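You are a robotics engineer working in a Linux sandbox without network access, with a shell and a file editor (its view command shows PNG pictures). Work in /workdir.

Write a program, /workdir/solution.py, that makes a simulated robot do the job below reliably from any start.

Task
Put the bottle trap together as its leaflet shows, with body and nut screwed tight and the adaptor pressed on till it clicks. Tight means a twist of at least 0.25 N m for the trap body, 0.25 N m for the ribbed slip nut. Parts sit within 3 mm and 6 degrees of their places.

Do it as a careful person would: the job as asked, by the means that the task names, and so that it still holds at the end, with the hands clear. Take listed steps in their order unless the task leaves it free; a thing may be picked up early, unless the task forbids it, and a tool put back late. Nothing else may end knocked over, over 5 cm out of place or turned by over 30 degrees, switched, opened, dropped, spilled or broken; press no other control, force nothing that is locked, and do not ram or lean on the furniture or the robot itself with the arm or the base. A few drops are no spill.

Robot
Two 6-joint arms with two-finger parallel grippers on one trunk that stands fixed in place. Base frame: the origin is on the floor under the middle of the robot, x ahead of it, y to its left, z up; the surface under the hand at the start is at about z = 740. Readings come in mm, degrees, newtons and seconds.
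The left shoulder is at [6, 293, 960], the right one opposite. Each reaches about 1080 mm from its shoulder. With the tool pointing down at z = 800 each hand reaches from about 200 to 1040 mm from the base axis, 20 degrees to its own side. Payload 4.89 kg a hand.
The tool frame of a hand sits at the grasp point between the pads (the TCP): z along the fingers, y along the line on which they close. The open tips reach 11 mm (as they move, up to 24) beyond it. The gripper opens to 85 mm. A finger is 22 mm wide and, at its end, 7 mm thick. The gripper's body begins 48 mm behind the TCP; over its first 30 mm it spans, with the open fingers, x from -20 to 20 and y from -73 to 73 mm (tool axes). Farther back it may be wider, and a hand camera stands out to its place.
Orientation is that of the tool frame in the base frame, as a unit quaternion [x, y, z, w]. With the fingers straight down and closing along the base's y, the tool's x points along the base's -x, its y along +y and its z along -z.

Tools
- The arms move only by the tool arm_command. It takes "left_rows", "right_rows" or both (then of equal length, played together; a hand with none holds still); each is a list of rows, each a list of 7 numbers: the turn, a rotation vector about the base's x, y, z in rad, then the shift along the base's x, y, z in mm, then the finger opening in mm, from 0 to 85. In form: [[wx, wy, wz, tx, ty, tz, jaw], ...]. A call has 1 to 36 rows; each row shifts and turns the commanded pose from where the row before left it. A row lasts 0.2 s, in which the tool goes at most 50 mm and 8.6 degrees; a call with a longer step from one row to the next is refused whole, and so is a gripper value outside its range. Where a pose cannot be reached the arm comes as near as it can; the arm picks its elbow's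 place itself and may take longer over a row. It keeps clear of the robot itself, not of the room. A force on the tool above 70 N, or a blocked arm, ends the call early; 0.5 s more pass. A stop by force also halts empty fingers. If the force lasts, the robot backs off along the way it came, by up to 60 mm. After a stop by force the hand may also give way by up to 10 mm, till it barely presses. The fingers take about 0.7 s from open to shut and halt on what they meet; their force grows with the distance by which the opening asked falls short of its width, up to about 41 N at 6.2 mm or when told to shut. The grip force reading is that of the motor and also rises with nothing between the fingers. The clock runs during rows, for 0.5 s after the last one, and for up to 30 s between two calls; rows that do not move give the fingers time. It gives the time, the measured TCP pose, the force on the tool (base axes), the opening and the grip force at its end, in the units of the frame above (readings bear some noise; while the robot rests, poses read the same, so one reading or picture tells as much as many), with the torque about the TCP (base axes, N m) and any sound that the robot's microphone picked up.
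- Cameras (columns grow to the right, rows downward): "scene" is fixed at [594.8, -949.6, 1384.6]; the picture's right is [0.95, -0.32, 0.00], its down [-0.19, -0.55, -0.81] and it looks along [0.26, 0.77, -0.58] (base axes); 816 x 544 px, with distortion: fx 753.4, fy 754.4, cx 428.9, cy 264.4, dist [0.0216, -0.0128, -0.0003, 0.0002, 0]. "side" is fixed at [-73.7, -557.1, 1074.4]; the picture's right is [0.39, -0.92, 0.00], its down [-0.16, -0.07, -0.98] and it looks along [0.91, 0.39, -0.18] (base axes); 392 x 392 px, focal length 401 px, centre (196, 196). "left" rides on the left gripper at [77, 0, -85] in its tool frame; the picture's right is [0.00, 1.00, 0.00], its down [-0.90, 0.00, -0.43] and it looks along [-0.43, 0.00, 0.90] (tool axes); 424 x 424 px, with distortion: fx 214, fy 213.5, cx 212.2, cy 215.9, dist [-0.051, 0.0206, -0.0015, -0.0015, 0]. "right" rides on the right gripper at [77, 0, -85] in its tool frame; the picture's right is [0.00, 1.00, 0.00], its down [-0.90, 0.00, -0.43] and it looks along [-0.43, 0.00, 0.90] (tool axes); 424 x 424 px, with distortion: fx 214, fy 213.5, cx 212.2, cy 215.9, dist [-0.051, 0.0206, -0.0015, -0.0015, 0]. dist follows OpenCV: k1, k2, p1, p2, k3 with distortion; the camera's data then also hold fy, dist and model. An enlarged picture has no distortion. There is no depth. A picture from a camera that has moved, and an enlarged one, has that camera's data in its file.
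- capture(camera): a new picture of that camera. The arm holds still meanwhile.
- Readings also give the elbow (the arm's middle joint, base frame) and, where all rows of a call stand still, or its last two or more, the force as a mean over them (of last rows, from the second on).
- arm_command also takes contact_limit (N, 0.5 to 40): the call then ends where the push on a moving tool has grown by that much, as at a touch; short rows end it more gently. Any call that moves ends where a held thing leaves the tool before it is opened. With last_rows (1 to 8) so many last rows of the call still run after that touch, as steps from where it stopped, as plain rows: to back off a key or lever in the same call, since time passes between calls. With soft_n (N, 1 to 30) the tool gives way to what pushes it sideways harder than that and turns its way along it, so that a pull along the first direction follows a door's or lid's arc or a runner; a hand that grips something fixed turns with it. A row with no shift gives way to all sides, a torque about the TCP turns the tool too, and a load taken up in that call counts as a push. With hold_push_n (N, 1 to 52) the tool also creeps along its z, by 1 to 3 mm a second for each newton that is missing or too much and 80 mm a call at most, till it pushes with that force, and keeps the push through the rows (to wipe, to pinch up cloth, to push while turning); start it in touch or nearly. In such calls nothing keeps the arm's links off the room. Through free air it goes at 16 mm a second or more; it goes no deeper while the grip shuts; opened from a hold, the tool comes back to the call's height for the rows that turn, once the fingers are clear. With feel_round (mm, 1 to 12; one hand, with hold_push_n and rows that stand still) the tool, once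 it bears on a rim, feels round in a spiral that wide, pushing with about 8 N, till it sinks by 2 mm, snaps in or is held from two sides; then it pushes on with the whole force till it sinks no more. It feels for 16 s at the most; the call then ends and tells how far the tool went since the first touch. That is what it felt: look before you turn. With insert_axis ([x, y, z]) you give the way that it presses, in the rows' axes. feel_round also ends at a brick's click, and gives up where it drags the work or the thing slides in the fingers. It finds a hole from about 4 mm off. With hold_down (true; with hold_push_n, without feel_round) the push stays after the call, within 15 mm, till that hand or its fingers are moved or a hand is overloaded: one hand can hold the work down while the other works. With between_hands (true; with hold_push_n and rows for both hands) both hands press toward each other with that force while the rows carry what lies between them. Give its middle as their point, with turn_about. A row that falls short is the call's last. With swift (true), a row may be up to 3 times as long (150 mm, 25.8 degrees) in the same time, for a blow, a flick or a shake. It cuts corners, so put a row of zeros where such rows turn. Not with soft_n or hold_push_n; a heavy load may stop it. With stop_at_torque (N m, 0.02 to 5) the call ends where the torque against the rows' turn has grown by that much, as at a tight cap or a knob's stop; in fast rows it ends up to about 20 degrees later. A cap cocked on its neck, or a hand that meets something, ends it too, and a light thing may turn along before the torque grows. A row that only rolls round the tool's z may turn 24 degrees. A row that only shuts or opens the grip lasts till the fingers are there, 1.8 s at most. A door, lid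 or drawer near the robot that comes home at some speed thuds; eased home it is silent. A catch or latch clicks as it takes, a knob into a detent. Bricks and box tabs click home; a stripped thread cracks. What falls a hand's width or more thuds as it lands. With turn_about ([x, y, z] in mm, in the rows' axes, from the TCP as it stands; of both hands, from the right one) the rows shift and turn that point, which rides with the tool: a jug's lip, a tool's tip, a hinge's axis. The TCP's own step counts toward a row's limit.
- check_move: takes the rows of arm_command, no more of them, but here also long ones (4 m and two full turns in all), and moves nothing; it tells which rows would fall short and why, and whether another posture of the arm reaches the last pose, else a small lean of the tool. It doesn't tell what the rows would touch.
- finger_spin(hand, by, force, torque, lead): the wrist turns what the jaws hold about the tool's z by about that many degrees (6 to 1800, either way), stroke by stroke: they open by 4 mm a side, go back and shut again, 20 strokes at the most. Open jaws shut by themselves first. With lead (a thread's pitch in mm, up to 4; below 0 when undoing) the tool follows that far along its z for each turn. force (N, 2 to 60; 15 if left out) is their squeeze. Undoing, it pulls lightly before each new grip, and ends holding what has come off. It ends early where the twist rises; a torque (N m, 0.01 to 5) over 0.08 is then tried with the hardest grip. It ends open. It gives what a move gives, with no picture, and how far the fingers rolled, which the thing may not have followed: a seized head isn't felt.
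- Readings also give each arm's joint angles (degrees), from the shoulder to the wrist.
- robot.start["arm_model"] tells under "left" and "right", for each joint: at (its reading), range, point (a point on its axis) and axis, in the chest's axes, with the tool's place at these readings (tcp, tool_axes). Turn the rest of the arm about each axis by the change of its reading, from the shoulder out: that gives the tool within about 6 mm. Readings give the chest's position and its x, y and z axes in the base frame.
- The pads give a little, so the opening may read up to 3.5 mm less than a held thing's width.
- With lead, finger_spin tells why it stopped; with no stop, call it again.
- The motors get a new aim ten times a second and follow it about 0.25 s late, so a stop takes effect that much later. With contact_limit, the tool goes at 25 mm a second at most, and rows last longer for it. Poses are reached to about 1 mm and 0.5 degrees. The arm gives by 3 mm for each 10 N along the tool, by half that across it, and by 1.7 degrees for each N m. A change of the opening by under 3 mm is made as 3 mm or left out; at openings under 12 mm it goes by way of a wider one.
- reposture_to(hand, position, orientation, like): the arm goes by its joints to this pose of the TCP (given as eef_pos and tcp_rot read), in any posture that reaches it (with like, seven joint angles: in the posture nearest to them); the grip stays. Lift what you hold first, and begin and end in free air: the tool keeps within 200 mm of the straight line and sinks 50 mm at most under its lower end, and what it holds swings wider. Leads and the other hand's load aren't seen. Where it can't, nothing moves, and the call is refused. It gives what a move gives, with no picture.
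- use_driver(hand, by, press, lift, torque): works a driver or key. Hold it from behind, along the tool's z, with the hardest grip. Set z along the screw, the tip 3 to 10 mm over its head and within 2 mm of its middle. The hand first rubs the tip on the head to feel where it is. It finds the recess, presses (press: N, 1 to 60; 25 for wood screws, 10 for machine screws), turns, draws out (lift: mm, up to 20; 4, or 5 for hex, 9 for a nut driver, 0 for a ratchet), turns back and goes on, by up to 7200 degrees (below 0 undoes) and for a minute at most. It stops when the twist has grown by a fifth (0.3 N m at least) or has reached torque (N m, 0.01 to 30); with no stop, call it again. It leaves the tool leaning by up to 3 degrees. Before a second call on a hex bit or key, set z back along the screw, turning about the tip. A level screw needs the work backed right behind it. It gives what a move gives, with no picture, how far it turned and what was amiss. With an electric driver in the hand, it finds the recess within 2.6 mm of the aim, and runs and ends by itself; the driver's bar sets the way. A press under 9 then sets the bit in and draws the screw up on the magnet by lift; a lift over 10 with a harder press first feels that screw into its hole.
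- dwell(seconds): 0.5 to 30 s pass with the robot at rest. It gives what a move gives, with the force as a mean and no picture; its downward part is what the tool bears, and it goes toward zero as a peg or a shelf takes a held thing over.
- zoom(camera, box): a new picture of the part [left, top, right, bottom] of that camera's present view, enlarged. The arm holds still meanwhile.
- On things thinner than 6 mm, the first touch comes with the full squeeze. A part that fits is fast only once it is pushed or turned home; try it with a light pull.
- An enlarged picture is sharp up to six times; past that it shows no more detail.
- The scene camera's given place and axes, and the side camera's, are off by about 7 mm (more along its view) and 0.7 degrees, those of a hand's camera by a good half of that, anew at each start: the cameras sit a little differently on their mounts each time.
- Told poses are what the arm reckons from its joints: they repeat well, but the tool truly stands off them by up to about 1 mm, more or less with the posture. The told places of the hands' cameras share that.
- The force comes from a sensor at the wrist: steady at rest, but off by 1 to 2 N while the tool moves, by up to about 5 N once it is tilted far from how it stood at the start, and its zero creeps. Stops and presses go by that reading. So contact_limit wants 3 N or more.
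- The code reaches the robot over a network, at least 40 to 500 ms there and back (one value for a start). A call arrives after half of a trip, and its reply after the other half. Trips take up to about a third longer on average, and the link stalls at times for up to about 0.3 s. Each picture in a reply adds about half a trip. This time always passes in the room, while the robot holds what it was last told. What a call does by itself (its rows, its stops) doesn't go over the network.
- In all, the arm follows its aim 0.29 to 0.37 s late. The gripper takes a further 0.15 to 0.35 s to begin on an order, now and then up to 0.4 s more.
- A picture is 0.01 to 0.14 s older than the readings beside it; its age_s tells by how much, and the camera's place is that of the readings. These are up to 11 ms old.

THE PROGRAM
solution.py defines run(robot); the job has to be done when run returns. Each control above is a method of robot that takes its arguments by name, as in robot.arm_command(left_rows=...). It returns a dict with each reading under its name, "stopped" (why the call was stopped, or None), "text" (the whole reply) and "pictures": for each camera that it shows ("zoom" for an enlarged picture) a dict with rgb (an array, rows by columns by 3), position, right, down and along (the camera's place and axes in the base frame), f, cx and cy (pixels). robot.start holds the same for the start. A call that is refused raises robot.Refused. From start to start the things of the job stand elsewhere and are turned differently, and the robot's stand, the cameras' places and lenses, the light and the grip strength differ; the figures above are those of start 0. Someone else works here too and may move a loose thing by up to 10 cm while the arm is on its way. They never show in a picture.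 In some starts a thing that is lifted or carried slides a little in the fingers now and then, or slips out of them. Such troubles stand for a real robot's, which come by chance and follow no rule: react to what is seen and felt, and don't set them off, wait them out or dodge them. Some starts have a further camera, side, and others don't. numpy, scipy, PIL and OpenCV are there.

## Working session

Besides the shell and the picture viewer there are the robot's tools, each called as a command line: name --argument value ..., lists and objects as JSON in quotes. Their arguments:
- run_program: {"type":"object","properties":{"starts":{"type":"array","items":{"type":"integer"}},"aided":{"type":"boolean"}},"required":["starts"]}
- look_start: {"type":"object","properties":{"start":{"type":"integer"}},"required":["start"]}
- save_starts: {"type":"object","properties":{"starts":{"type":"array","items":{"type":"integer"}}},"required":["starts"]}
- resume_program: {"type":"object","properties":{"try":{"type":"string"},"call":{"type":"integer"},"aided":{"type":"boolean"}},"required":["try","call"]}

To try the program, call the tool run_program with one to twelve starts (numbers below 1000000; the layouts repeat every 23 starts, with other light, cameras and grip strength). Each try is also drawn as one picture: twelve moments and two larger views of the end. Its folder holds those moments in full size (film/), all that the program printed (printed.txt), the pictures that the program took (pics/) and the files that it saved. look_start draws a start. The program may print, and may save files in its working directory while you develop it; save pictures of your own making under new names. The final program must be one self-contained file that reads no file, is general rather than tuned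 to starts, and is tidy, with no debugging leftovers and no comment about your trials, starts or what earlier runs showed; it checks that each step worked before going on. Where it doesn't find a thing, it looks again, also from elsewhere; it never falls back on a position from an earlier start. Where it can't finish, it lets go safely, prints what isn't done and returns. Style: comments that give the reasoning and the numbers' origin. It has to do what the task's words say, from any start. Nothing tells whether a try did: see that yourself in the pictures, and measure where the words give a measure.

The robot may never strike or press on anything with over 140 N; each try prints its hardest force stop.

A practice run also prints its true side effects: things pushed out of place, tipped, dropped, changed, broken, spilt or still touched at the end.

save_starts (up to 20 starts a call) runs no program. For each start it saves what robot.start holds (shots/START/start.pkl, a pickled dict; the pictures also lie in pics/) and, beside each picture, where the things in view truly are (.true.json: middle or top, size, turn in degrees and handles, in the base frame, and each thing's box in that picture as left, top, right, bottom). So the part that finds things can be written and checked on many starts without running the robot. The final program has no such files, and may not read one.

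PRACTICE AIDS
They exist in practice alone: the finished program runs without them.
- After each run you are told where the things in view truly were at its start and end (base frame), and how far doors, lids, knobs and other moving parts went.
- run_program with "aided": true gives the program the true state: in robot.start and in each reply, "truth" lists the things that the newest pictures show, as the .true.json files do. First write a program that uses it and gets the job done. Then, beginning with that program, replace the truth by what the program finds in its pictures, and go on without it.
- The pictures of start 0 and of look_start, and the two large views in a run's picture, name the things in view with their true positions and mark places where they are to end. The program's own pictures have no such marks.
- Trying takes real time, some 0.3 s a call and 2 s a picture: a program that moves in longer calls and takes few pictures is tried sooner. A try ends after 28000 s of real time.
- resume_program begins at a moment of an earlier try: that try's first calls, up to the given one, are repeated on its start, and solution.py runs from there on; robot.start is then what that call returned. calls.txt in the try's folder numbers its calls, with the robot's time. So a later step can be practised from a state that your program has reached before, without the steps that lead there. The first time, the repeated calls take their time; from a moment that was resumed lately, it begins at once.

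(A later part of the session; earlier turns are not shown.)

```bash
cd /workdir/dev; cat src/00_head.py src/20_shapes.py
```

```text
"""Put the bottle trap together as its leaflet shows.

Lengths are in mm, forces in N, twists in N m; angles are in degrees unless they are
rotation vectors.
"""

from contextlib import suppress
from copy import copy

import cv2
import numpy as np
from scipy.optimize import least_squares
from scipy.spatial.transform import Rotation

TABLE = 740.0
UP = np.array([0.0, 0.0, 1.0])


class Setback(Exception):
    """A step went wrong in a way that a fresh look and another attempt may mend."""


# ---------------------------------------------------------------------------
# Geometry
# ---------------------------------------------------------------------------

def length(v):
    return np.linalg.norm(v, axis=-1)


def unit(v):
    return v / (length(v)[..., None] + 1e-12)


def heading(v):
    return np.degrees(np.arctan2(v[1], v[0]))


def angle(a, b):
    return np.degrees(np.arctan2(length(np.cross(a, b)), np.dot(a, b)))


def rotation(vector):
    return cv2.Rodrigues(np.array(vector, float))[0]


def about(axis, degrees):
    return rotation(np.radians(degrees) * np.eye(3)["xyz".index(axis)])


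def swing(a, b):
    """The least rotation that takes direction a to direction b."""
    axis = np.cross(a, b)
    if length(axis) < 1e-9:
        axis = np.cross(a, np.eye(3)[np.abs(a).argmin()])
    return rotation(np.radians(angle(a, b)) * unit(axis))


def grid(*ticks):
    return np.stack(np.meshgrid(*ticks, indexing="ij"), axis=-1).reshape(-1, len(ticks)).astype(float)


def span(half, step):
    return step * np.arange(-int(half / step), int(half / step) + 1)


def cheapest(options):
    """Of pairs of a cost and a choice, the choice that costs least."""
    return min(options, key=lambda option: option[0])[1]


class Frame:
    """A rigid placement, with origin p and the axes as the columns of R."""

    def __init__(self, p=(0, 0, 0), R=np.eye(3)):
        self.p, self.R = np.array(p, float), R
        self.x, self.y, self.z = R.T

    def out(self, points):
        return np.asarray(points) @ self.R.T + self.p

    def into(self, points):
        return (np.asarray(points) - self.p) @ self.R

    def inverse(self):
        return Frame(-self.p @ self.R, self.R.T)

    def __matmul__(self, other):
        return Frame(self.out(other.p), self.R @ other.R)

    def __add__(self, shift):
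        return Frame(self.p + shift, self.R)

    def at(self, height):
        return self.p + height * self.z

    @property
    def tilt(self):
        return angle(self.z, UP)


# ---------------------------------------------------------------------------
# The parts as solids of revolution
# ---------------------------------------------------------------------------

class Shape:
    """A solid of revolution, given by its cross-section as (radius, height) corners.

    The corners run from the foot up the outside and down the inside.
    """

    def __init__(self, colour, *corners):
        self.colour = colour
        self.a = np.array(corners, float)
        self.b = np.roll(self.a, -1, axis=0)
        self.radius, self.height = self.a.max(axis=0)

    def outline(self, eye, spacing):
        """Points and tangents of all that can show as an edge: corner circles and flanks."""
        points, tangents = [], []
        far, facing = np.hypot(eye[0], eye[1]) + 1e-9, np.arctan2(eye[1], eye[0])
        for (r, z), (r2, z2) in zip(self.a, self.b):
            if r > 0:
                t = facing + np.linspace(0, 2 * np.pi, max(8, int(2 * np.pi * r / spacing)), endpoint=False)
                points.append(np.stack([r * np.cos(t), r * np.sin(t), z + 0 * t], axis=1))
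                tangents.append(np.stack([-np.sin(t), np.cos(t), 0 * t], axis=1))
            if abs(z2 - z) < 2 or r + r2 == 0:
                continue
            # A flank shows where the line of sight grazes it.
            graze = (r + (r2 - r) * (eye[2] - z) / (z2 - z)) / far
            if abs(graze) < 1:
                count = int(np.ceil(abs(z2 - z) / spacing))
                share = (np.arange(count)[:, None] + 0.5) / count
                for t in facing + np.arccos(graze) * np.array([-1, 1]):
                    run = np.array([(r2 - r) * np.cos(t), (r2 - r) * np.sin(t), z2 - z])
                    points.append([r * np.cos(t), r * np.sin(t), z] + share * run)
                    tangents.append(np.tile(unit(run), (count, 1)))
        return np.vstack(points), np.vstack(tangents)

    def skin(self, spacing, least=0.0):
        """Points spread over the surface; with least, only on faces that wide and off their edges."""
        points = []
        for a, b in zip(self.a, self.b):
            count = int(np.ceil(length(b - a) / spacing)) * (length(b - a) >= least)
            for r, z in a + (np.arange(count)[:, None] + 0.5 * (least > 0)) / max(count, 1) * (b - a):
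                t = np.linspace(0, 2 * np.pi, int(2 * np.pi * r / spacing) + 1, endpoint=False)
                points.append(np.stack([r * np.cos(t), r * np.sin(t), z + 0 * t], axis=1))
        return np.vstack(points)

    def hides(self, points, eye):
        """Which of the points have this solid between them and the eye."""
        d = unit(eye - points)
        d[np.abs(d[:, 2]) < 1e-6, 2] = 1e-6
        px, py, pz, dx, dy, dz = (v[:, None] for v in (*points.T, *d.T))
        rise = self.b[:, 1] - self.a[:, 1]
        rise = np.where(np.abs(rise) < 1e-3, 1e-3, rise)
        slope = (self.b[:, 0] - self.a[:, 0]) / rise
        # Each side of the section sweeps a cone, which a ray meets at the roots of a quadratic.
        r0, dr = self.a[:, 0] + slope * (pz - self.a[:, 1]), slope * dz
        a, b, c = dx * dx + dy * dy - dr * dr + 1e-12, px * dx + py * dy - r0 * dr, px * px + py * py - r0 * r0
        square = b * b - a * c
        root = np.sqrt(np.maximum(square, 0))
        hit = np.zeros(len(points), bool)
        for t in ((-b - root) / a, (-b + root) / a):
            share = (pz + t * dz - self.a[:, 1]) / rise
            hit |= ((square > 0) & (t > 0.2) & (share >= 0) & (share <= 1)).any(axis=1)
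        return hit


class Solid:
    """A part, or several parts joined: shapes, each with its placement."""

    def __init__(self, name, *pieces):
        self.name = name
        self.pieces = [piece if isinstance(piece, tuple) else (piece, Frame()) for piece in pieces]
        self.radius = self.pieces[0][0].radius
        skin = np.vstack([place.out(shape.skin(3.0)) for shape, place in self.pieces])
        self.height = skin[:, 2].max()
        self.reach = length(skin[:, :2]).max()
        upright = [(shape, place) for shape, place in self.pieces if place.tilt < 1]
        self.core = self if len(upright) == len(self.pieces) else Solid(name, *upright)
        self.skin = skin[np.unique(np.round(skin / 7.0), axis=0, return_index=True)[1]]

    def resting(self, R):
        """The placement in which the solid, turned by R, stands on the level plane through the origin."""
        radii, heights = self.pieces[0][0].a.T
        return Frame((radii * length(R[:2, 2]) - heights * R[2, 2]).max().clip(0) * UP, R)

    def lying(self):
        """The turn at which it lies on its side: the one that brings its middle lowest."""
        turns = [about("y", tilt) for tilt in range(72, 109)]
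        return min(turns, key=lambda R: self.resting(R).at(self.height / 2)[2])

    def hides(self, points, eye):
        return np.any([shape.hides(place.into(points), place.into(eye)) for shape, place in self.pieces], axis=0)

    def edges(self, frame, eye, spacing):
        """Points and tangents of the edges that show to an eye, with the solid placed at frame."""
        eye = frame.into(eye)
        lines = [(place, *shape.outline(place.into(eye), spacing)) for shape, place in self.pieces]
        points = np.vstack([place.out(p) for place, p, _ in lines])
        tangents = np.vstack([t @ place.R.T for place, _, t in lines])
        shown = ~self.hides(points, eye)
        return frame.out(points[shown]), tangents[shown] @ frame.R.T


# Cross-sections measured in enlarged pictures of the parts, to about 0.2 mm.
BOWL = Solid("bowl", Shape(
    "white", (0, 0), (26, 0.5), (26, 30.3), (30, 30.3), (30, 33.8), (26, 33.8), (26, 55.2),
    (25.2, 56), (23.7, 56), (22.9, 55.2), (22.9, 4), (0, 4)))
SIEVE = Solid("sieve", Shape(
    "green", (0, 0), (22.1, 0), (22.1, 17.4), (19.3, 17.4), (19.3, 3.4), (5, 3.4), (5, 57),
    (8.5, 57), (8.5, 69), (7.5, 70), (0, 70)))
SEAL = Solid("seal", Shape(
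    "black", (30, 0.5), (30, 6.2), (29.2, 7), (27.4, 7), (26.4, 6), (26.4, 0.8)))
BODY = Solid("body", Shape(
    "white", (26.5, 0), (30.3, 0), (30, 60), (27, 63), (20, 63), (20, 79.2), (19.2, 80),
    (17.7, 80), (16.5, 78.8), (16.5, 58), (13, 58), (13, 54.3), (26.5, 54.3)),
    (Shape("white", (13.2, 26), (16, 26), (16, 50.2), (18.9, 50.2), (18.9, 58.1), (13.2, 58.1)),
     Frame((0, 0, 37.8), about("y", 90))))
TUBE = Solid("tube", Shape(
    "grey", (13.4, 0), (16, 0), (16, 67.8), (16, 72.8), (16, 89), (15, 90), (13.4, 90)))
WASHER = Solid("washer", Shape(
    "blue", (19.8, 0.5), (19.8, 6.2), (19, 7), (17.4, 7), (16.35, 6), (16.35, 0.7)))
NUT = Solid("nut", Shape(
    "white", (20.5, 1), (24.8, 0.5), (24.8, 21.5), (23.3, 23), (16.5, 23), (16.5, 20), (20.5, 20)))
ADAPTOR = Solid("adaptor", Shape(
    "black", (16.8, 0.6), (20.25, 0.6), (20.25, 16), (24.7, 18.7), (24.7, 35.6), (24.3, 36),
    (20.8, 36), (20.8, 20.4), (13.6, 20.4), (13.6, 16.3), (16.3, 16.3)))
PARTS = [BOWL, SIEVE, SEAL, BODY, TUBE, WASHER, NUT, ADAPTOR]  # in the leaflet's order
RINGS = [SEAL, WASHER]
```

```bash
cd /workdir/dev; cat src/30_vision.py
```

```text
# ---------------------------------------------------------------------------
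# Seeing
# ---------------------------------------------------------------------------

class Picture:
    """An undistorted picture with the camera's placement and a test for what blocks its view."""

    def __init__(self, data, camera=None, blocked=None):
        self.camera = camera or Frame(data["position"], np.column_stack([data["right"], data["down"], data["along"]]))
        self.blocked = blocked or (lambda points: np.zeros(len(points), bool))
        self.f, self.centre = float(data["f"]), np.array([data["cx"], data["cy"]]) - 0.5
        rgb = np.asarray(data["rgb"], np.float32)
        if data.get("dist") is not None:
            lens, ideal = (np.array([[self.f, 0, self.centre[0]], [0, fy, self.centre[1]], [0, 0, 1]])
                           for fy in (data.get("fy", self.f), self.f))
            maps = cv2.initUndistortRectifyMap(
                lens, np.array(data["dist"], float), None, ideal, rgb.shape[1::-1], cv2.CV_32FC1)
            rgb = cv2.remap(rgb, *maps, cv2.INTER_CUBIC, borderMode=cv2.BORDER_REPLICATE)
        # Logarithms make an edge in shadow count as much as one in full light; the 20 grey
        # levels keep the grain of dark places down.
        self.log = np.log(rgb.clip(0) + 20)
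        self.size = np.array(rgb.shape[1::-1])
        self.slopes = {}

    def pixels(self, points):
        seen = self.camera.into(points)
        return self.centre + self.f * seen[..., :2] / np.maximum(seen[..., 2:], 1.0)

    def shows(self, points):
        pixels = self.pixels(points)
        return ((pixels > 1) & (pixels < self.size - 2)).all(axis=1) & ~self.blocked(points)

    def box(self, points):
        """The box round some points, with a margin, at the picture's aspect and within it."""
        pixels = self.pixels(points).clip(0, self.size)
        low, high = pixels.min(axis=0), pixels.max(axis=0)
        half = self.size / 2 * np.clip(((high - low + 20) / self.size).max(), 1 / 6, 1)
        middle = np.clip((low + high) / 2, half, self.size - half)
        return [int(round(v)) for v in (*(middle - half), *(middle + half))]

    def scale(self, point):
        """Pixels per mm at a point."""
        return self.f / max(self.camera.into(point)[2], 40.0)

    def slope(self, blur):
        """The change to the right and downward per blur radius, for each colour."""
        blur = 1.25 ** round(np.log(max(blur, 0.8)) / np.log(1.25))
        if blur not in self.slopes:
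            smooth = cv2.GaussianBlur(self.log, (0, 0), blur)
            dx, dy = (cv2.Sobel(smooth, -1, *order, scale=blur / 8) for order in ((1, 0), (0, 1)))
            xx, xy, yy = (dx * dx).sum(axis=2), (dx * dy).sum(axis=2), (dy * dy).sum(axis=2)
            size = np.sqrt(xx + yy) + 1e-9
            grain = float(np.percentile(size[::3, ::3], 35))
            # The direction as a doubled angle, so that it is alike for light on dark and dark on light.
            direction = (xx - yy + 2j * xy) / (size * (size + 0.04 + 2 * grain))
            direction[[0, -1], :] = direction[:, [0, -1]] = 0
            self.slopes[blur] = dx, dy, direction.astype(np.complex64), grain
        return self.slopes[blur]

    def trace(self, solid, frame, spacing):
        """A placed solid's edge points, with their pixels and their normals in the picture."""
        points, tangents = solid.edges(frame, self.camera.p, spacing)
        pixels = self.pixels(points)
        along = unit(self.pixels(points + 0.01 * tangents) - pixels)
        return points, pixels, along[:, ::-1] * [-1, 1]


def sample(image, pixels):
    pixels = np.atleast_3d(pixels).reshape(len(pixels), -1, 2).astype(np.float32)
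    return cv2.remap(image, pixels, None, cv2.INTER_CUBIC, borderMode=cv2.BORDER_REPLICATE)


def in_sight(picture, points, others):
    """Which points the picture shows, past the hand and past other placed solids."""
    shown = picture.shows(points)
    for solid, frame in others:
        middle = frame.at(solid.height / 2) - picture.camera.p
        near = shown & (length(np.cross(unit(points - picture.camera.p), middle)) < np.hypot(solid.reach, solid.height / 2))
        if near.any():
            shown[near] = ~solid.hides(frame.into(points[near]), frame.into(picture.camera.p))
    return shown


def resemblance(picture, solid, R, places, step, pool=np.mean):
    """How well the picture's edges follow the solid's, turned by R, at each of many places."""
    scores = np.zeros(len(places))
    # Within a tile of a third of its distance the solid shows much the same edges.
    tile = length(places.mean(axis=0) - picture.camera.p) / 3
    tiles = np.round((places - places.mean(axis=0)) / tile) @ [1, 100, 10000]
    for members in (np.flatnonzero(tiles == key) for key in np.unique(tiles)):
        middle = Frame(places[members].mean(axis=0), R)
        if not picture.shows(places[members][::max(1, len(members) // 40)] + solid.height / 2 * middle.z).any():
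            continue
        points, _, normals = picture.trace(solid, middle, 6.0)
        direction = picture.slope(0.5 * step * picture.scale(points.mean(axis=0)))[2]
        shifts = ((places[members] - middle.p) @ picture.camera.R).astype(np.float32)
        x, y, z = (a[:, None] + b for a, b in zip(shifts.T, picture.camera.into(points).astype(np.float32).T))
        zoom = np.float32(picture.f) / np.maximum(z, 1)
        column, row = ((v * zoom + np.float32(c + 0.5)).astype(np.int32).clip(0, int(n) - 1)
                       for v, c, n in zip((x, y), picture.centre, picture.size))
        expected = ((normals[:, 0] - 1j * normals[:, 1]) ** 2).astype(np.complex64)
        scores[members] = pool((direction.ravel()[row * int(picture.size[0]) + column] * expected).real, axis=1)
    return scores


def candidates(picture, solid, turns, places, step, count):
    """The likeliest placements among the given turns and places, well apart from each other."""
    scores = np.array([resemblance(picture, solid, turn.R, places + turn.p, step) for turn in turns])
    best, scores = scores.argmax(axis=0), scores.max(axis=0)
    found = []
    while len(found) < count and scores.max() > 0.05:
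        k = scores.argmax()
        found.append(turns[best[k]] + places[k])
        scores[length(places - places[k]) < 4 * step] = 0
    return found


def colour_match(picture, solid, frame, others=()):
    """How much more of the solid's silhouette than of its surround has its colour (up to 1)."""
    pixels = picture.pixels(frame.out(solid.skin))
    cell = 1.5 * picture.scale(frame.at(solid.height / 2))
    low, high = np.clip([pixels.min(axis=0) - 5 * cell, pixels.max(axis=0) + 5 * cell], 0, picture.size - 1)
    ticks = [np.arange(a, b + cell, cell) for a, b in zip(low, high)]
    pixels = grid(*ticks)
    rays = unit(np.column_stack([(pixels - picture.centre) / picture.f, np.ones(len(pixels))]))
    far = length(frame.at(solid.height / 2) - picture.camera.p)
    inside = solid.hides(frame.into(picture.camera.out(2 * far * rays)), frame.into(picture.camera.p))
    near = cv2.dilate(inside.reshape(len(ticks[0]), -1).astype(np.uint8), np.ones((7, 7), np.uint8)).ravel() > 0
    near[near] = in_sight(picture, picture.camera.out(far * rays[near]), others)
    inside = inside[near]
    if min(inside.sum(), (~inside).sum()) < 20:
        return 0.0
    red, green, blue = sample(picture.log, pixels[near])[:, 0].T
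    # The parts are neutral, blue or deep green, on a red mat and a pale green table.
    tint = green - (red + blue) / 2
    neutral = (green - red > -0.19) & (np.abs(tint) < 0.09)
    light = green - np.median(green[~inside])
    tests = {
        "white": neutral & (light > -0.3),
        "grey": neutral & (light > -0.7) & (light < 0.4),
        "black": (light < np.where(neutral, 0.1, -0.4)) & (tint < 0.2) & (blue < red + 0.1),
        "green": tint > 0.27,
        "blue": (blue > red) & (blue > green)}
    like = np.any([tests[shape.colour] for shape, _ in solid.pieces], axis=0)
    return like[inside].mean() * (1 - like[~inside].mean())


class Sighting:
    """A solid's placement, refined from a guess till its edges lie on the picture's.

    play says how far it may be from the guess: three shifts and three turns, in the base's
    axes and about the point of its axis at the height pivot. The merit is the share of its
    edges that the picture bears out, times the match of its colour.
    """

    SEEDS = np.vstack([np.zeros(6), np.random.default_rng(0).normal(size=(80, 6))])

    def __init__(self, picture, solid, guess, play, others=(), pivot=0.0, within=3.0):
        self.picture, self.solid, self.frame, self.others = picture, solid, guess, others
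        self.support = self.merit = 0.0
        stiffness = np.diag(1 / np.r_[play[:3], np.radians(play[3:])] ** 2)
        moved = np.zeros(6)
        for reach in sorted({max(within, 3.0), 3.0, 1.2, 0.5}, reverse=True):
            points, pixels, normals = picture.trace(solid, self.frame, 2.5)
            shown = in_sight(picture, points, others)
            self.shown = shown.mean()
            if shown.sum() < 20:
                return
            points, pixels, normals = points[shown], pixels[shown], normals[shown]
            centre = self.frame.at(pivot)
            scale = picture.scale(points.mean(axis=0))
            motions = [*np.eye(3), *(np.cross(axis, points - centre) for axis in np.eye(3))]
            effect = np.stack([((picture.pixels(points + 1e-4 * m) - pixels) * normals).sum(axis=1) / 1e-4
                               for m in motions], axis=1)
            # Edges count as matched within the model's error, the pixels' and that of working linearly.
            tolerance = np.hypot(0.45, scale * (0.1 + 0.1 * reach))
            change = self.best_change(pixels, normals, effect, max(reach * scale, 1.5), tolerance, stiffness, moved)
            moved += change
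            R = rotation(change[3:]) @ self.frame.R
            self.frame = Frame(centre + change[:3] - pivot * R[:, 2], R)
        # A few edges can match by chance, so what is mostly hidden counts for less.
        self.merit = self.support * colour_match(picture, solid, self.frame, others) * min(1.0, self.shown / 0.6)

    def nearest_edges(self, pixels, normals, offsets, blur):
        """For each offset along each normal: where the nearest edge is, and how clear (0 to 1)."""
        dx, dy, _, grain = self.picture.slope(blur)
        dx, dy = (sample(d, pixels[:, None] + offsets[:, None] * normals[:, None]) for d in (dx, dy))
        nx, ny = normals[:, None, :1], normals[:, None, 1:]
        across, along = length(dx * nx + dy * ny), length(dy * nx - dx * ny)
        before, after = np.roll(across, 1, axis=1), np.roll(across, -1, axis=1)
        peak = (across > before) & (across >= after) & (across > 2 * along) & (across > 2 * grain)
        peak[:, [0, -1]] = False
        place = offsets + 0.5 * (offsets[1] - offsets[0]) * (after - before) / (2 * across - before - after + 1e-9)
        place = np.where(peak, place, 1e3)
        index = np.arange(len(offsets))
        left = np.maximum.accumulate(np.where(peak, index, 0), axis=1)
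        right = np.minimum.accumulate(np.where(peak, index, index[-1])[:, ::-1], axis=1)[:, ::-1]
        rows = np.arange(len(pixels))[:, None]
        nearest = np.where(np.abs(place[rows, left] - offsets) < np.abs(place[rows, right] - offsets), left, right)
        clear = across ** 2 / (across ** 2 + (3 * grain + 0.003) ** 2)
        return place[rows, nearest], clear[rows, nearest]

    def best_change(self, pixels, normals, effect, reach, tolerance, stiffness, moved):
        """Chamfers put like edges 1 mm apart, so the match is run from many seeds and the best kept."""
        step = max(0.5, tolerance / 3)
        offsets = span(1.5 * reach + 2, step)
        edge, clear = self.nearest_edges(pixels, normals, offsets, 0.8 * tolerance)
        rows = np.arange(len(pixels))
        scatter = np.linalg.inv(effect.T @ effect * 12 / (len(pixels) * reach ** 2) + stiffness)
        changes = self.SEEDS @ np.linalg.cholesky(scatter).T
        # Neighbouring points share their errors: about ten count as one measurement.
        worth = 0.1 / tolerance ** 2
        products = (effect[:, :, None] * effect[:, None, :]).reshape(-1, 36)
        for width in tolerance * np.array([3, 2, 2, 1.5, 1, 1, 1]):
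            shifts = changes @ effect.T
            bins = np.rint((shifts - offsets[0]) / step).astype(int).clip(0, len(offsets) - 1)
            match = 1 / (1 + ((edge[rows, bins] - shifts) / width) ** 2)
            weights = worth * clear[rows, bins] * match ** 2
            normal = (weights @ products).reshape(-1, 6, 6)
            pull = (weights * edge[rows, bins]) @ effect - stiffness @ moved
            changes = np.linalg.solve(normal + stiffness, pull[..., None])[..., 0]
        support = (clear[rows, bins] * match).sum(axis=1)
        best = np.argmax(0.1 * support - ((changes + moved) ** 2 @ stiffness).sum(axis=1))
        self.support = support[best] / len(pixels)
        return changes[best]


def search(picture, solid, places, play, others=(), turns=(Frame(),), count=20, step=2.0, pivot=0.0):
    """Sightings of a solid at the given places and turns, the most convincing first."""
    found = []
    for guess in candidates(picture, solid.core, turns, places, step, count):
        if count < 5 or colour_match(picture, solid.core, guess, others) > 0.15:
            found.append(Sighting(picture, solid.core, guess, play, others, pivot, 1.5 * step))
    found.sort(key=lambda sighting: -sighting.merit)
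    found = [a for k, a in enumerate(found) if all(length(a.frame.p - b.frame.p) > 20 for b in found[:k])][:3]
    if solid.core is not solid:
        # The round core was found first; the outlet may point any way from it.
        for k, core in enumerate(found):
            spins = [Frame(R=core.frame.R @ about("z", spin)) for spin in range(0, 360, 5)]
            scores = [resemblance(picture, solid, spin.R, core.frame.p[None], 3.0, np.sum)[0] for spin in spins]
            found[k] = Sighting(picture, solid, spins[np.argmax(scores)] + core.frame.p, play, others, pivot)
    return sorted(found, key=lambda sighting: -sighting.merit)
```

```bash
cd /workdir/dev; cat src/35_arm.py src/40_room.py
```

```text
# ---------------------------------------------------------------------------
# The arm
# ---------------------------------------------------------------------------

ROLL_LIMIT = 166.0  # the last joint's range is 175 either way
LIMB_RADIUS = 58.0  # of the joints' housings
BEAM_EDGE = np.array([165.0, 797.0])  # x and z of the upper front edge of the beam that bears the arms
SHUT = 1.2  # an opening below this has nothing in it
STIFFNESS = 1.9  # N for each mm by which the aim lies beyond what the tool bears on


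def tip_depth(gap):
    """How far the fingertips reach past the TCP: they swing on links 57 mm long."""
    return 11 + 57.15 * (np.sqrt(1 - ((gap / 2 - 5) / 57.15) ** 2) - 0.755)


def hand_boxes(gap):
    """The hand as boxes in (x, |y|, z) of the tool frame: their low and high corners.

    The first three are the finger, then come the gripper's body, the wrist, its cable box and the camera.
    """
    y, tip = gap / 2, tip_depth(gap)
    boxes = np.array([
        [(-11, y, tip - 5), (11, y + 9, tip)],
        [(-11, y, tip - 40), (11, y + 14.5, tip - 5)],
        [(-20, y, -48), (20, min(73, y + 42), tip - 38)],
        [(-20, -1, -78), (20, min(73, y + 56), -48)],
        [(-30, -1, -103), (30, 50, -67)],
        [(-42, -1, -190), (42, 42, -103)],
        [(-58, -1, -170), (-35, 22, -92)],
        [(35, -1, -128), (100, 16, -78)]], float)
    return boxes[:, 0], boxes[:, 1]


class Hand:
    """A hand as something that is in the way or in the view, like a Solid."""

    radius, reach, height = 0.0, 220.0, 0.0

    def __init__(self, gap):
        self.low, self.high = hand_boxes(gap)
        half = np.vstack([grid(*(np.linspace(a, b, int((b - a) / 14) + 2) for a, b in zip(low, high)))
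                          for low, high in zip(self.low, self.high)])
        self.skin = np.vstack([half, half * [1, -1, 1]])

    def hides(self, points, eye):
        apart = length(eye - eye.clip(self.low, self.high)) > 18  # A camera doesn't see its own housing.
        hidden = np.zeros(len(points), bool)
        for mirror in ([1, 1, 1], [1, -1, 1]):
            a, b = ((corner[apart, None] - eye * mirror) / ((points - eye) * mirror + 1e-9)
                    for corner in (self.low - 0.8, self.high + 0.8))
            hidden |= (np.minimum(a, b).max(axis=2).clip(0) < np.maximum(a, b).min(axis=2).clip(None, 1)).any(axis=0)
        return hidden


class Arm:
    """One arm: its kinematics, its moves and its camera."""

    def __init__(self, robot, side):
        self.robot, self.side, self.readings, self.zero = robot, side, {}, 0.0
        self.note(robot.start)
        self.opening = min(85.0, self.gap)
        model = robot.start["arm_model"][side]
        joints = np.vstack([model["point"], model["tcp"]]) + robot.start["chest position"]
        hinge = np.array(model["axis"][1])
        self.base = joints[0]
        # The shoulder, elbow and wrist lie in parallel planes, each offset from the base's axis.
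        self.offsets = (joints[2:6] - self.base) @ hinge
        self.upper, self.fore = length(np.cross(joints[3:5] - joints[2:4], hinge))
        self.knuckle = length(np.cross(joints[7] - joints[5], self.pose.z))
        self.hand = (joints[7] - joints[5]) @ self.pose.z
        self.lens = Picture(robot.start["pictures"][side])
        self.mount = self.pose.inverse() @ self.lens.camera

    def note(self, reply):
        prefix = self.side + "_"
        self.readings.update({key[len(prefix):]: value for key, value in reply.items() if key.startswith(prefix)})
        self.pose = Frame(self.readings["eef_pos"], Rotation.from_quat(self.readings["tcp_rot"]).as_matrix())
        self.gap = self.readings["finger_gap"]
        self.flipped = self.readings["joint angles"][5] < 0
        self.push = self.readings["force"][2] - self.zero
        return reply

    # Kinematics

    def plane(self, p, z):
        """For a TCP and tool axis: the wrist's centre, the hinge axis and the last link's direction."""
        wrist = p - self.hand * z
        out = wrist - self.base
        bearing = np.arctan2(out[1], out[0]) - np.arcsin(np.clip(self.offsets[3] / length(out[:2]), -1, 1))
        hinge = np.array([-np.sin(bearing), np.cos(bearing), 0])
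        return wrist, hinge, unit(np.cross(z, hinge)) * (-1 if self.flipped else 1)

    def roll(self, pose):
        """The last joint's angle, anticlockwise as seen from behind the hand."""
        link = self.plane(pose.p, pose.z)[2]
        return heading([-link @ pose.x, -link @ pose.y])

    def posed(self, p, roll, z=-UP):
        link = self.plane(np.asarray(p, float), z)[2]
        return Frame(p, np.column_stack([-link, np.cross(link, z), z]) @ about("z", -roll))

    def limbs(self, pose):
        """Points along the arm's links, elbow up; None if the pose is out of reach."""
        wrist, hinge, link = self.plane(pose.p, pose.z)
        knuckle = wrist - self.knuckle * link
        chord = knuckle - self.offsets[3] * hinge - self.base
        far = length(chord)
        # The last 8 mm of the reach take the elbow's last 16 degrees, where it steers badly.
        if not 200 < far < self.upper + self.fore - 8 or abs(self.roll(pose)) > ROLL_LIMIT + 3:
            return None
        along = (far ** 2 + self.upper ** 2 - self.fore ** 2) / (2 * far)
        elbow = (along * chord + np.sqrt(self.upper ** 2 - along ** 2) * np.cross(chord, hinge)) / far
        upper_arm = self.base + self.offsets[0] * hinge + np.linspace(0 * elbow, elbow, 6)
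        forearm = self.base + self.offsets[1] * hinge + np.linspace(elbow, chord, 6)
        return np.vstack([upper_arm, forearm, knuckle, wrist])

    def turned_over(self):
        """The arm as it would stand with its wrist flipped: pointing outward, in the free air ahead of the chest."""
        arm, p = copy(self), np.array([400.0, 0.0, TABLE + 260])
        if not arm.flipped:
            arm.flipped = True
            arm.pose = arm.posed(p, 0, unit(unit((p - arm.base) * [1, 1, 0]) - 0.3 * UP))
        return arm

    def between(self, a, b, step=35.0, turn=7.5):
        """Poses from a to b. Going by the last joint's angle keeps off its end stop."""
        rolls, tilt = (self.roll(a), self.roll(b)), angle(a.z, b.z)
        count = max(1, int(np.ceil(max(length(b.p - a.p) / step, np.hypot(rolls[1] - rolls[0], tilt) / turn))))
        while True:
            poses = [a] + [self.posed(a.p + s * (b.p - a.p), rolls[0] + s * (rolls[1] - rolls[0]),
                                      rotation(np.radians(s * tilt) * unit(np.cross(a.z, b.z))) @ a.z)
                           for s in np.arange(1, count + 1) / count]
            if min(np.sum(m.R * n.R) for m, n in zip(poses, poses[1:])) > 1 + 2 * np.cos(np.radians(turn + 0.5)):
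                return poses[1:]
            count += 1 + count // 10

    # Moves

    def play(self, rows, **options):
        """Run rows of a turn and a shift; tells why they were stopped, if they were."""
        for k in range(0, len(rows), 36):
            batch = [[*map(float, row), float(self.opening)] for row in rows[k:k + 36]]
            self.reply = self.note(self.robot.arm_command(**{self.side + "_rows": batch}, **options))
            if self.reply["stopped"]:
                return self.reply["stopped"]
            if "out of reach" in self.reply["text"]:
                raise Setback("the arm could not reach a pose")
        return None

    def follow(self, poses, **options):
        poses = [self.pose, *poses]
        return self.play([np.r_[Rotation.from_matrix(b.R @ a.R.T).as_rotvec(), b.p - a.p]
                          for a, b in zip(poses, poses[1:] + poses[-1:])], **options)

    def move(self, *stations, step=35.0, turn=7.5):
        legs = zip([self.pose, *stations], stations)
        stopped = self.follow([pose for a, b in legs for pose in self.between(a, b, step, turn)])
        if stopped:
            raise Setback(stopped)

    def flip_wrist(self):
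        """Turn the wrist over, so that its last link stands above a level hand rather than below."""
        pose, angles = self.turned_over().pose, self.readings["joint angles"]
        self.note(self.robot.reposture_to(hand=self.side, position=pose.p.tolist(), like=[*angles[:4], 0, -90, 0],
                                          orientation=Rotation.from_matrix(pose.R).as_quat().tolist()))

    def settle(self, pose):
        """Make up for what a move fell short by. The joints stick and slip by half a millimetre."""
        for _ in range(2):
            miss = pose.p - self.pose.p
            if length(miss) > 0.7:
                self.shift(0.7 * miss)

    def feel(self, pose, step=4.0, limit=5.0):
        """Go toward a pose till something is touched; tells whether it was."""
        stopped = self.follow(self.between(self.pose, pose, step), contact_limit=limit)
        if stopped and "left the tool" in stopped:
            raise Setback(stopped)
        return bool(stopped)

    def shift(self, by, step=4.0):
        """Shift the arm's aim, which under a load lies beyond the measured pose."""
        count = int(length(by) / step) + 1
        return self.play([np.r_[0, 0, 0, by / count]] * count + [np.zeros(6)])

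    def ease(self):
        """Take the push off. The aim stays where it is put, so the hand would drop as it opens."""
        if self.push > 2:
            self.shift(UP * (self.push - 1) / STIFFNESS, step=8.0)

    def tare(self):
        """Take the present readings for no load, since the sensor's zero creeps."""
        self.zero, self.push = self.readings["force"][2], 0.0

    def fingers(self, opening):
        self.opening = opening
        self.play(np.zeros((3, 6)))

    # The hand's camera

    def picture(self, points=None):
        """The camera's whole view, or an enlarged picture of the part that holds the points."""
        if points is None:
            reply = self.robot.capture(camera=self.side)
        else:
            self.lens.camera = self.pose @ self.mount
            reply = self.robot.zoom(camera=self.side, box=self.lens.box(points))
        pose, hand, eye = self.pose, Hand(self.gap), self.mount.p
        return Picture(reply["pictures"][self.side if points is None else "zoom"], pose @ self.mount,
                       lambda points: hand.hides(pose.into(points), eye))

    def calibrate(self, groups):
        """Correct the camera's mount till each group of sightings shows one place on the table; gives those."""
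        sightings = [(k, s) for k, group in enumerate(groups) for s in group]
        poses = [s.picture.camera @ self.mount.inverse() for _, s in sightings]
        # A sighting is good to half a pixel across the view and, going by size, to 1 % along it.
        rays = [s.frame.p - s.picture.camera.p for _, s in sightings]
        scatters = [(0.1 + 0.5 / s.picture.scale(s.frame.p)) ** 2 * np.eye(3) + 0.01 ** 2 * np.outer(ray, ray)
                    for (_, s), ray in zip(sightings, rays)]
        weights = np.linalg.inv(np.linalg.cholesky(scatters))

        def mount(x):
            return self.mount @ Frame(x[:3], rotation(np.radians(x[3:6])))

        def misfit(x):
            errors = [weight @ ((pose @ mount(x)).out(s.picture.camera.into(s.frame.p)) - [*x[6 + 2 * k:8 + 2 * k], TABLE])
                      for (k, s), pose, weight in zip(sightings, poses, weights)]
            return np.r_[np.ravel(errors), x[:3] / 8.0, x[3:6] / 0.5]

        x = np.r_[np.zeros(6), np.ravel([group[0].frame.p[:2] for group in groups])]
        for loss in ("soft_l1", "cauchy"):
            x = least_squares(misfit, x, loss=loss).x
        LOG("mount", x[:6], np.median(np.abs(misfit(x))), misfit(x)[-15:-6])
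        self.mount = mount(x)
        return x[6:].reshape(-1, 2)


# ---------------------------------------------------------------------------
# The workplace
# ---------------------------------------------------------------------------

# Measured from the middle of the red mat, with x toward the leaflet and y toward the wall.
MAT_HALF = np.array([184.0, 166.0])
TABLE_FROM, TABLE_TO = np.array([-215.0, -188.0]), np.array([250.0, 232.0])
WALL_Y = 244.0
LEAFLET_FOOT, LEAFLET_TOP = np.array([250.0, 0.0, 0.0]), np.array([404.0, 0.0, 255.0])


def find_mat(pictures):
    """The mat's frame and how well it shows, from its red edge against the green table."""
    cell = 4.0
    xs, ys = np.arange(150, 1300, cell), np.arange(-850, 850, cell)
    points = grid(xs, ys, [TABLE])
    slopes = np.zeros((len(xs), len(ys), 2), np.float32)
    for picture in pictures:
        redness = sample(cv2.GaussianBlur(picture.log, (0, 0), 1.0) @ np.float32([1, -2, 1]),
                         picture.pixels(points).reshape(len(xs), len(ys), 2))
        slope = np.stack(np.gradient(cv2.GaussianBlur(redness, (0, 0), 1.5)), axis=2)
        # The edge gives about 0.1 a cell; stronger colours must not count for more.
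        slopes += slope / (length(slope)[..., None] + 0.05) * picture.shows(points).reshape(len(xs), -1, 1)
    ticks = span(length(MAT_HALF) + 10, cell)
    best = (-np.inf, None)
    for yaw in range(-90, 90):
        R = about("z", yaw)
        inside = (MAT_HALF - np.abs(grid(ticks, ticks) @ R[:2, :2])).min(axis=1).reshape(len(ticks), -1)
        pattern = np.stack(np.gradient(np.clip(inside / cell + 0.5, 0, 1)), axis=2).astype(np.float32)
        scores = cv2.matchTemplate(slopes, pattern / length(pattern).sum(), cv2.TM_CCORR)
        i, j = np.unravel_index(scores.argmax(), scores.shape)
        mat = Frame((xs[i] - ticks[0], ys[j] - ticks[0], TABLE), R)
        # The wall and the leaflet are on the two sides that face away from the robot.
        if (mat.into(np.zeros(3))[:2] < 0).all() and scores[i, j] > best[0]:
            best = (scores[i, j], mat)
    return best


STANDING = np.array([9, 9, 0.5, 0.3, 0.3, 5])  # play of a thing that stands on the table
LYING = np.array([9, 9, 1, 3, 3, 8])
# A height clear of all loose things, wherever somebody may have put them meanwhile.
SKYLINE = TABLE + TUBE.height + 14


class Bench:
    """The table with what stands on it."""

    def __init__(self, mat, things=(), hands=()):
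        self.mat, self.things, self.hands = mat, dict(things), list(hands)

    def others(self, *solids):
        return [(solid, frame) for solid, frame in self.things.items() if solid not in solids] + self.hands

    def places(self, step):
        return self.mat.out(grid(*(np.arange(a, b, step) for a, b in zip(TABLE_FROM, TABLE_TO - 10)), [0]))

    def sightings(self, picture, solid, play, toppled):
        yield from search(picture, solid, self.places(2.0), play, self.others())
        if toppled and solid not in RINGS:
            middle, lying = solid.height / 2, solid.resting(solid.lying())
            turns = [Frame(R=about("z", yaw)) @ (lying + -lying.at(middle) * [1, 1, 0]) for yaw in range(0, 360, 10)]
            yield from search(picture, solid, self.places(4.0), LYING, self.others(), turns, step=4.0, pivot=middle)

    def survey(self, pictures, solids, play=STANDING, toppled=True):
        """Look for solids all over the table, enter those that are found and give their sightings."""
        claims = []
        for solid in solids:
            seen = [s for picture in pictures for s in self.sightings(picture, solid, play, toppled)]
            for sighting in seen:
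                group = [s for s in seen if length(s.frame.p - sighting.frame.p) < 20 and s.frame.z @ sighting.frame.z > 0.9]
                claims.append((length([s.merit for s in group]), max(group, key=lambda s: s.merit), group))
        groups = []
        # One part's circles can pass for another's, so each place goes to its strongest claim.
        for merit, best, group in sorted(claims, key=lambda claim: -claim[0]):
            middle = best.frame.at(best.solid.height / 2)
            taken = any(length((frame.at(solid.height / 2) - middle)[:2]) < solid.radius + best.solid.radius - 12
                        for solid, frame in self.others())
            if merit > 0.2 and best.solid not in self.things and not taken:
                self.things[best.solid] = best.frame
                groups.append(group)
        return groups

    def track(self, picture, solid, within=6.0, play=STANDING):
        """The best sighting of a thing close to where it is entered, if there is any."""
        frame, others = self.things[solid], self.others(solid)
        places = grid(frame.p[0] + span(within, 2.0), frame.p[1] + span(within, 2.0), [TABLE])
        play, pivot = (play, 0.0) if frame.tilt < 45 else (LYING, solid.height / 2)
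        return next(iter(search(picture, solid, places, play, others, [solid.resting(frame.R)], 2, pivot=pivot)), None)

    def review(self, picture, solids):
        """Bring those things that a picture shows up to date, and strike out those that are gone."""
        confirmed = []
        for solid in solids:
            shown = in_sight(picture, picture.trace(solid, self.things[solid], 6.0)[0], self.others(solid)).mean()
            seen = self.track(picture, solid) if shown > 0.3 else None
            # A thing that is there gives 0.4 and more, an empty place seldom over 0.3.
            evidence = seen.merit + seen.support if seen else 0.0
            if evidence > 0.4 and seen.merit > 0.1:
                self.things[solid] = seen.frame
                confirmed.append(solid)
            elif evidence < 0.33 and shown > 0.75:
                LOG("   gone", solid.name, seen and (seen.merit, seen.support))
                del self.things[solid]
        return confirmed

    def room(self, points):
        """How far points are from the wall and from the leaflet, which leans back on a stand."""
        local = self.mat.into(points)
        face = np.cross(unit(LEAFLET_TOP - LEAFLET_FOOT), [0, 1, 0])
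        leaflet = np.maximum((local - LEAFLET_FOOT) @ face, local[..., 2] - LEAFLET_TOP[2])
        return np.minimum(WALL_Y - local[..., 1], leaflet)

    def off_table(self, points):
        """How far points are above the table or beyond its near edge."""
        local = self.mat.into(points)
        return np.maximum(local[..., 2], TABLE_FROM[0] - 12 - local[..., 0])

    def clearance(self, arm, pose, gap, target=None, load=None):
        """The room to spare round the arm, the hand and its load; below zero, the pose won't do.

        The fingers may touch the target. Margins: 12 mm to the room, which is known from the
        mat to about 6 mm, and 4 mm to the things, which are known to 2 mm.
        """
        limbs = arm.limbs(pose)
        if limbs is None:
            return -np.inf
        low, high = hand_boxes(gap)
        corners = low[:, None] + (high - low)[:, None] * grid([0, 1], [1], [0, 1])
        corners = pose.out(np.concatenate([corners, corners * [1, -1, 1]], axis=1))
        spare = [self.room(limbs).min() - LIMB_RADIUS - 12, self.off_table(limbs).min() - LIMB_RADIUS - 12,
                 self.room(corners).min() - 12, self.off_table(corners[2:]).min() - 6]
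        if load is not None:
            spare.append(self.room(pose.out(load)).min() - 3)
        for solid, frame in self.others():
            if min(spare) < -2:
                break
            points = frame.out(solid.skin)
            local = pose.into(points)
            folded = np.column_stack([local[:, 0], np.abs(local[:, 1]), local[:, 2]])[:, None]
            first = 3 if solid is target else 0
            spare.append(length(folded - folded.clip(low[first:], high[first:])).min() - 4)
            spare.append(length(points[::5, None] - limbs[-4:]).min() - LIMB_RADIUS - 8)
            if load is not None and solid is not target:
                spare.append(length(local[::2, None] - load[::3]).min() - 6)
        return min(spare)

    def spare(self, arm, stations, gap, target=None, load=None):
        """The least clearance on the way through some stations."""
        least = np.inf
        for a, b in zip(stations, stations[1:]):
            for pose in arm.between(a, b, 25.0, 15.0)[::-1]:
                least = min(least, self.clearance(arm, pose, gap, target, load))
                if least < -2:
                    return least
        return least

    def approach(self, solid, pose):
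        """The pose from which to look before gripping, and one with the tips just short of the part."""
        frame = self.things[solid]
        near = pose + pose.z * (pose.into(frame.out(solid.skin))[:, 2].min() - tip_depth(0) - 6)
        rise = max(20.0, SKYLINE - near.at(tip_depth(0))[2])
        return near + pose.z * rise / min(pose.z[2], -0.7), near

    def best_pose(self, arm, solid, grip, leans=range(0, 57, 8)):
        """The handiest pose of the tool for a grip, at the first of the leans that allows any."""
        for lean in leans:
            options = []
            for spin, signed in grid(range(0, 360, 15), sorted({lean, -lean})):
                pose = self.things[solid] @ grip.pose(spin, signed)
                if pose.z[2] > -0.55 or abs(pose.y[2]) > 0.14:  # On a lying part few spins are of use.
                    continue
                tips = pose.out(grid([-11, 11], np.array([-1, 1]) * (grip.loose / 2 + 7), [tip_depth(grip.width)]))
                pose += UP * max(0.0, TABLE + 1.2 - tips[:, 2].min())
                spare = self.clearance(arm, pose, grip.loose, solid)
                if spare >= 0 and abs(arm.roll(pose)) < ROLL_LIMIT - 6:
                    spare = min(spare, self.spare(arm, [pose, self.approach(solid, pose)[0]], grip.loose, solid))
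                    if spare >= 0:
                        options.append((abs(arm.roll(pose) - arm.roll(arm.pose)) / 20 - min(spare, 20), pose))
            if options:
                return cheapest(options)
        return None
```

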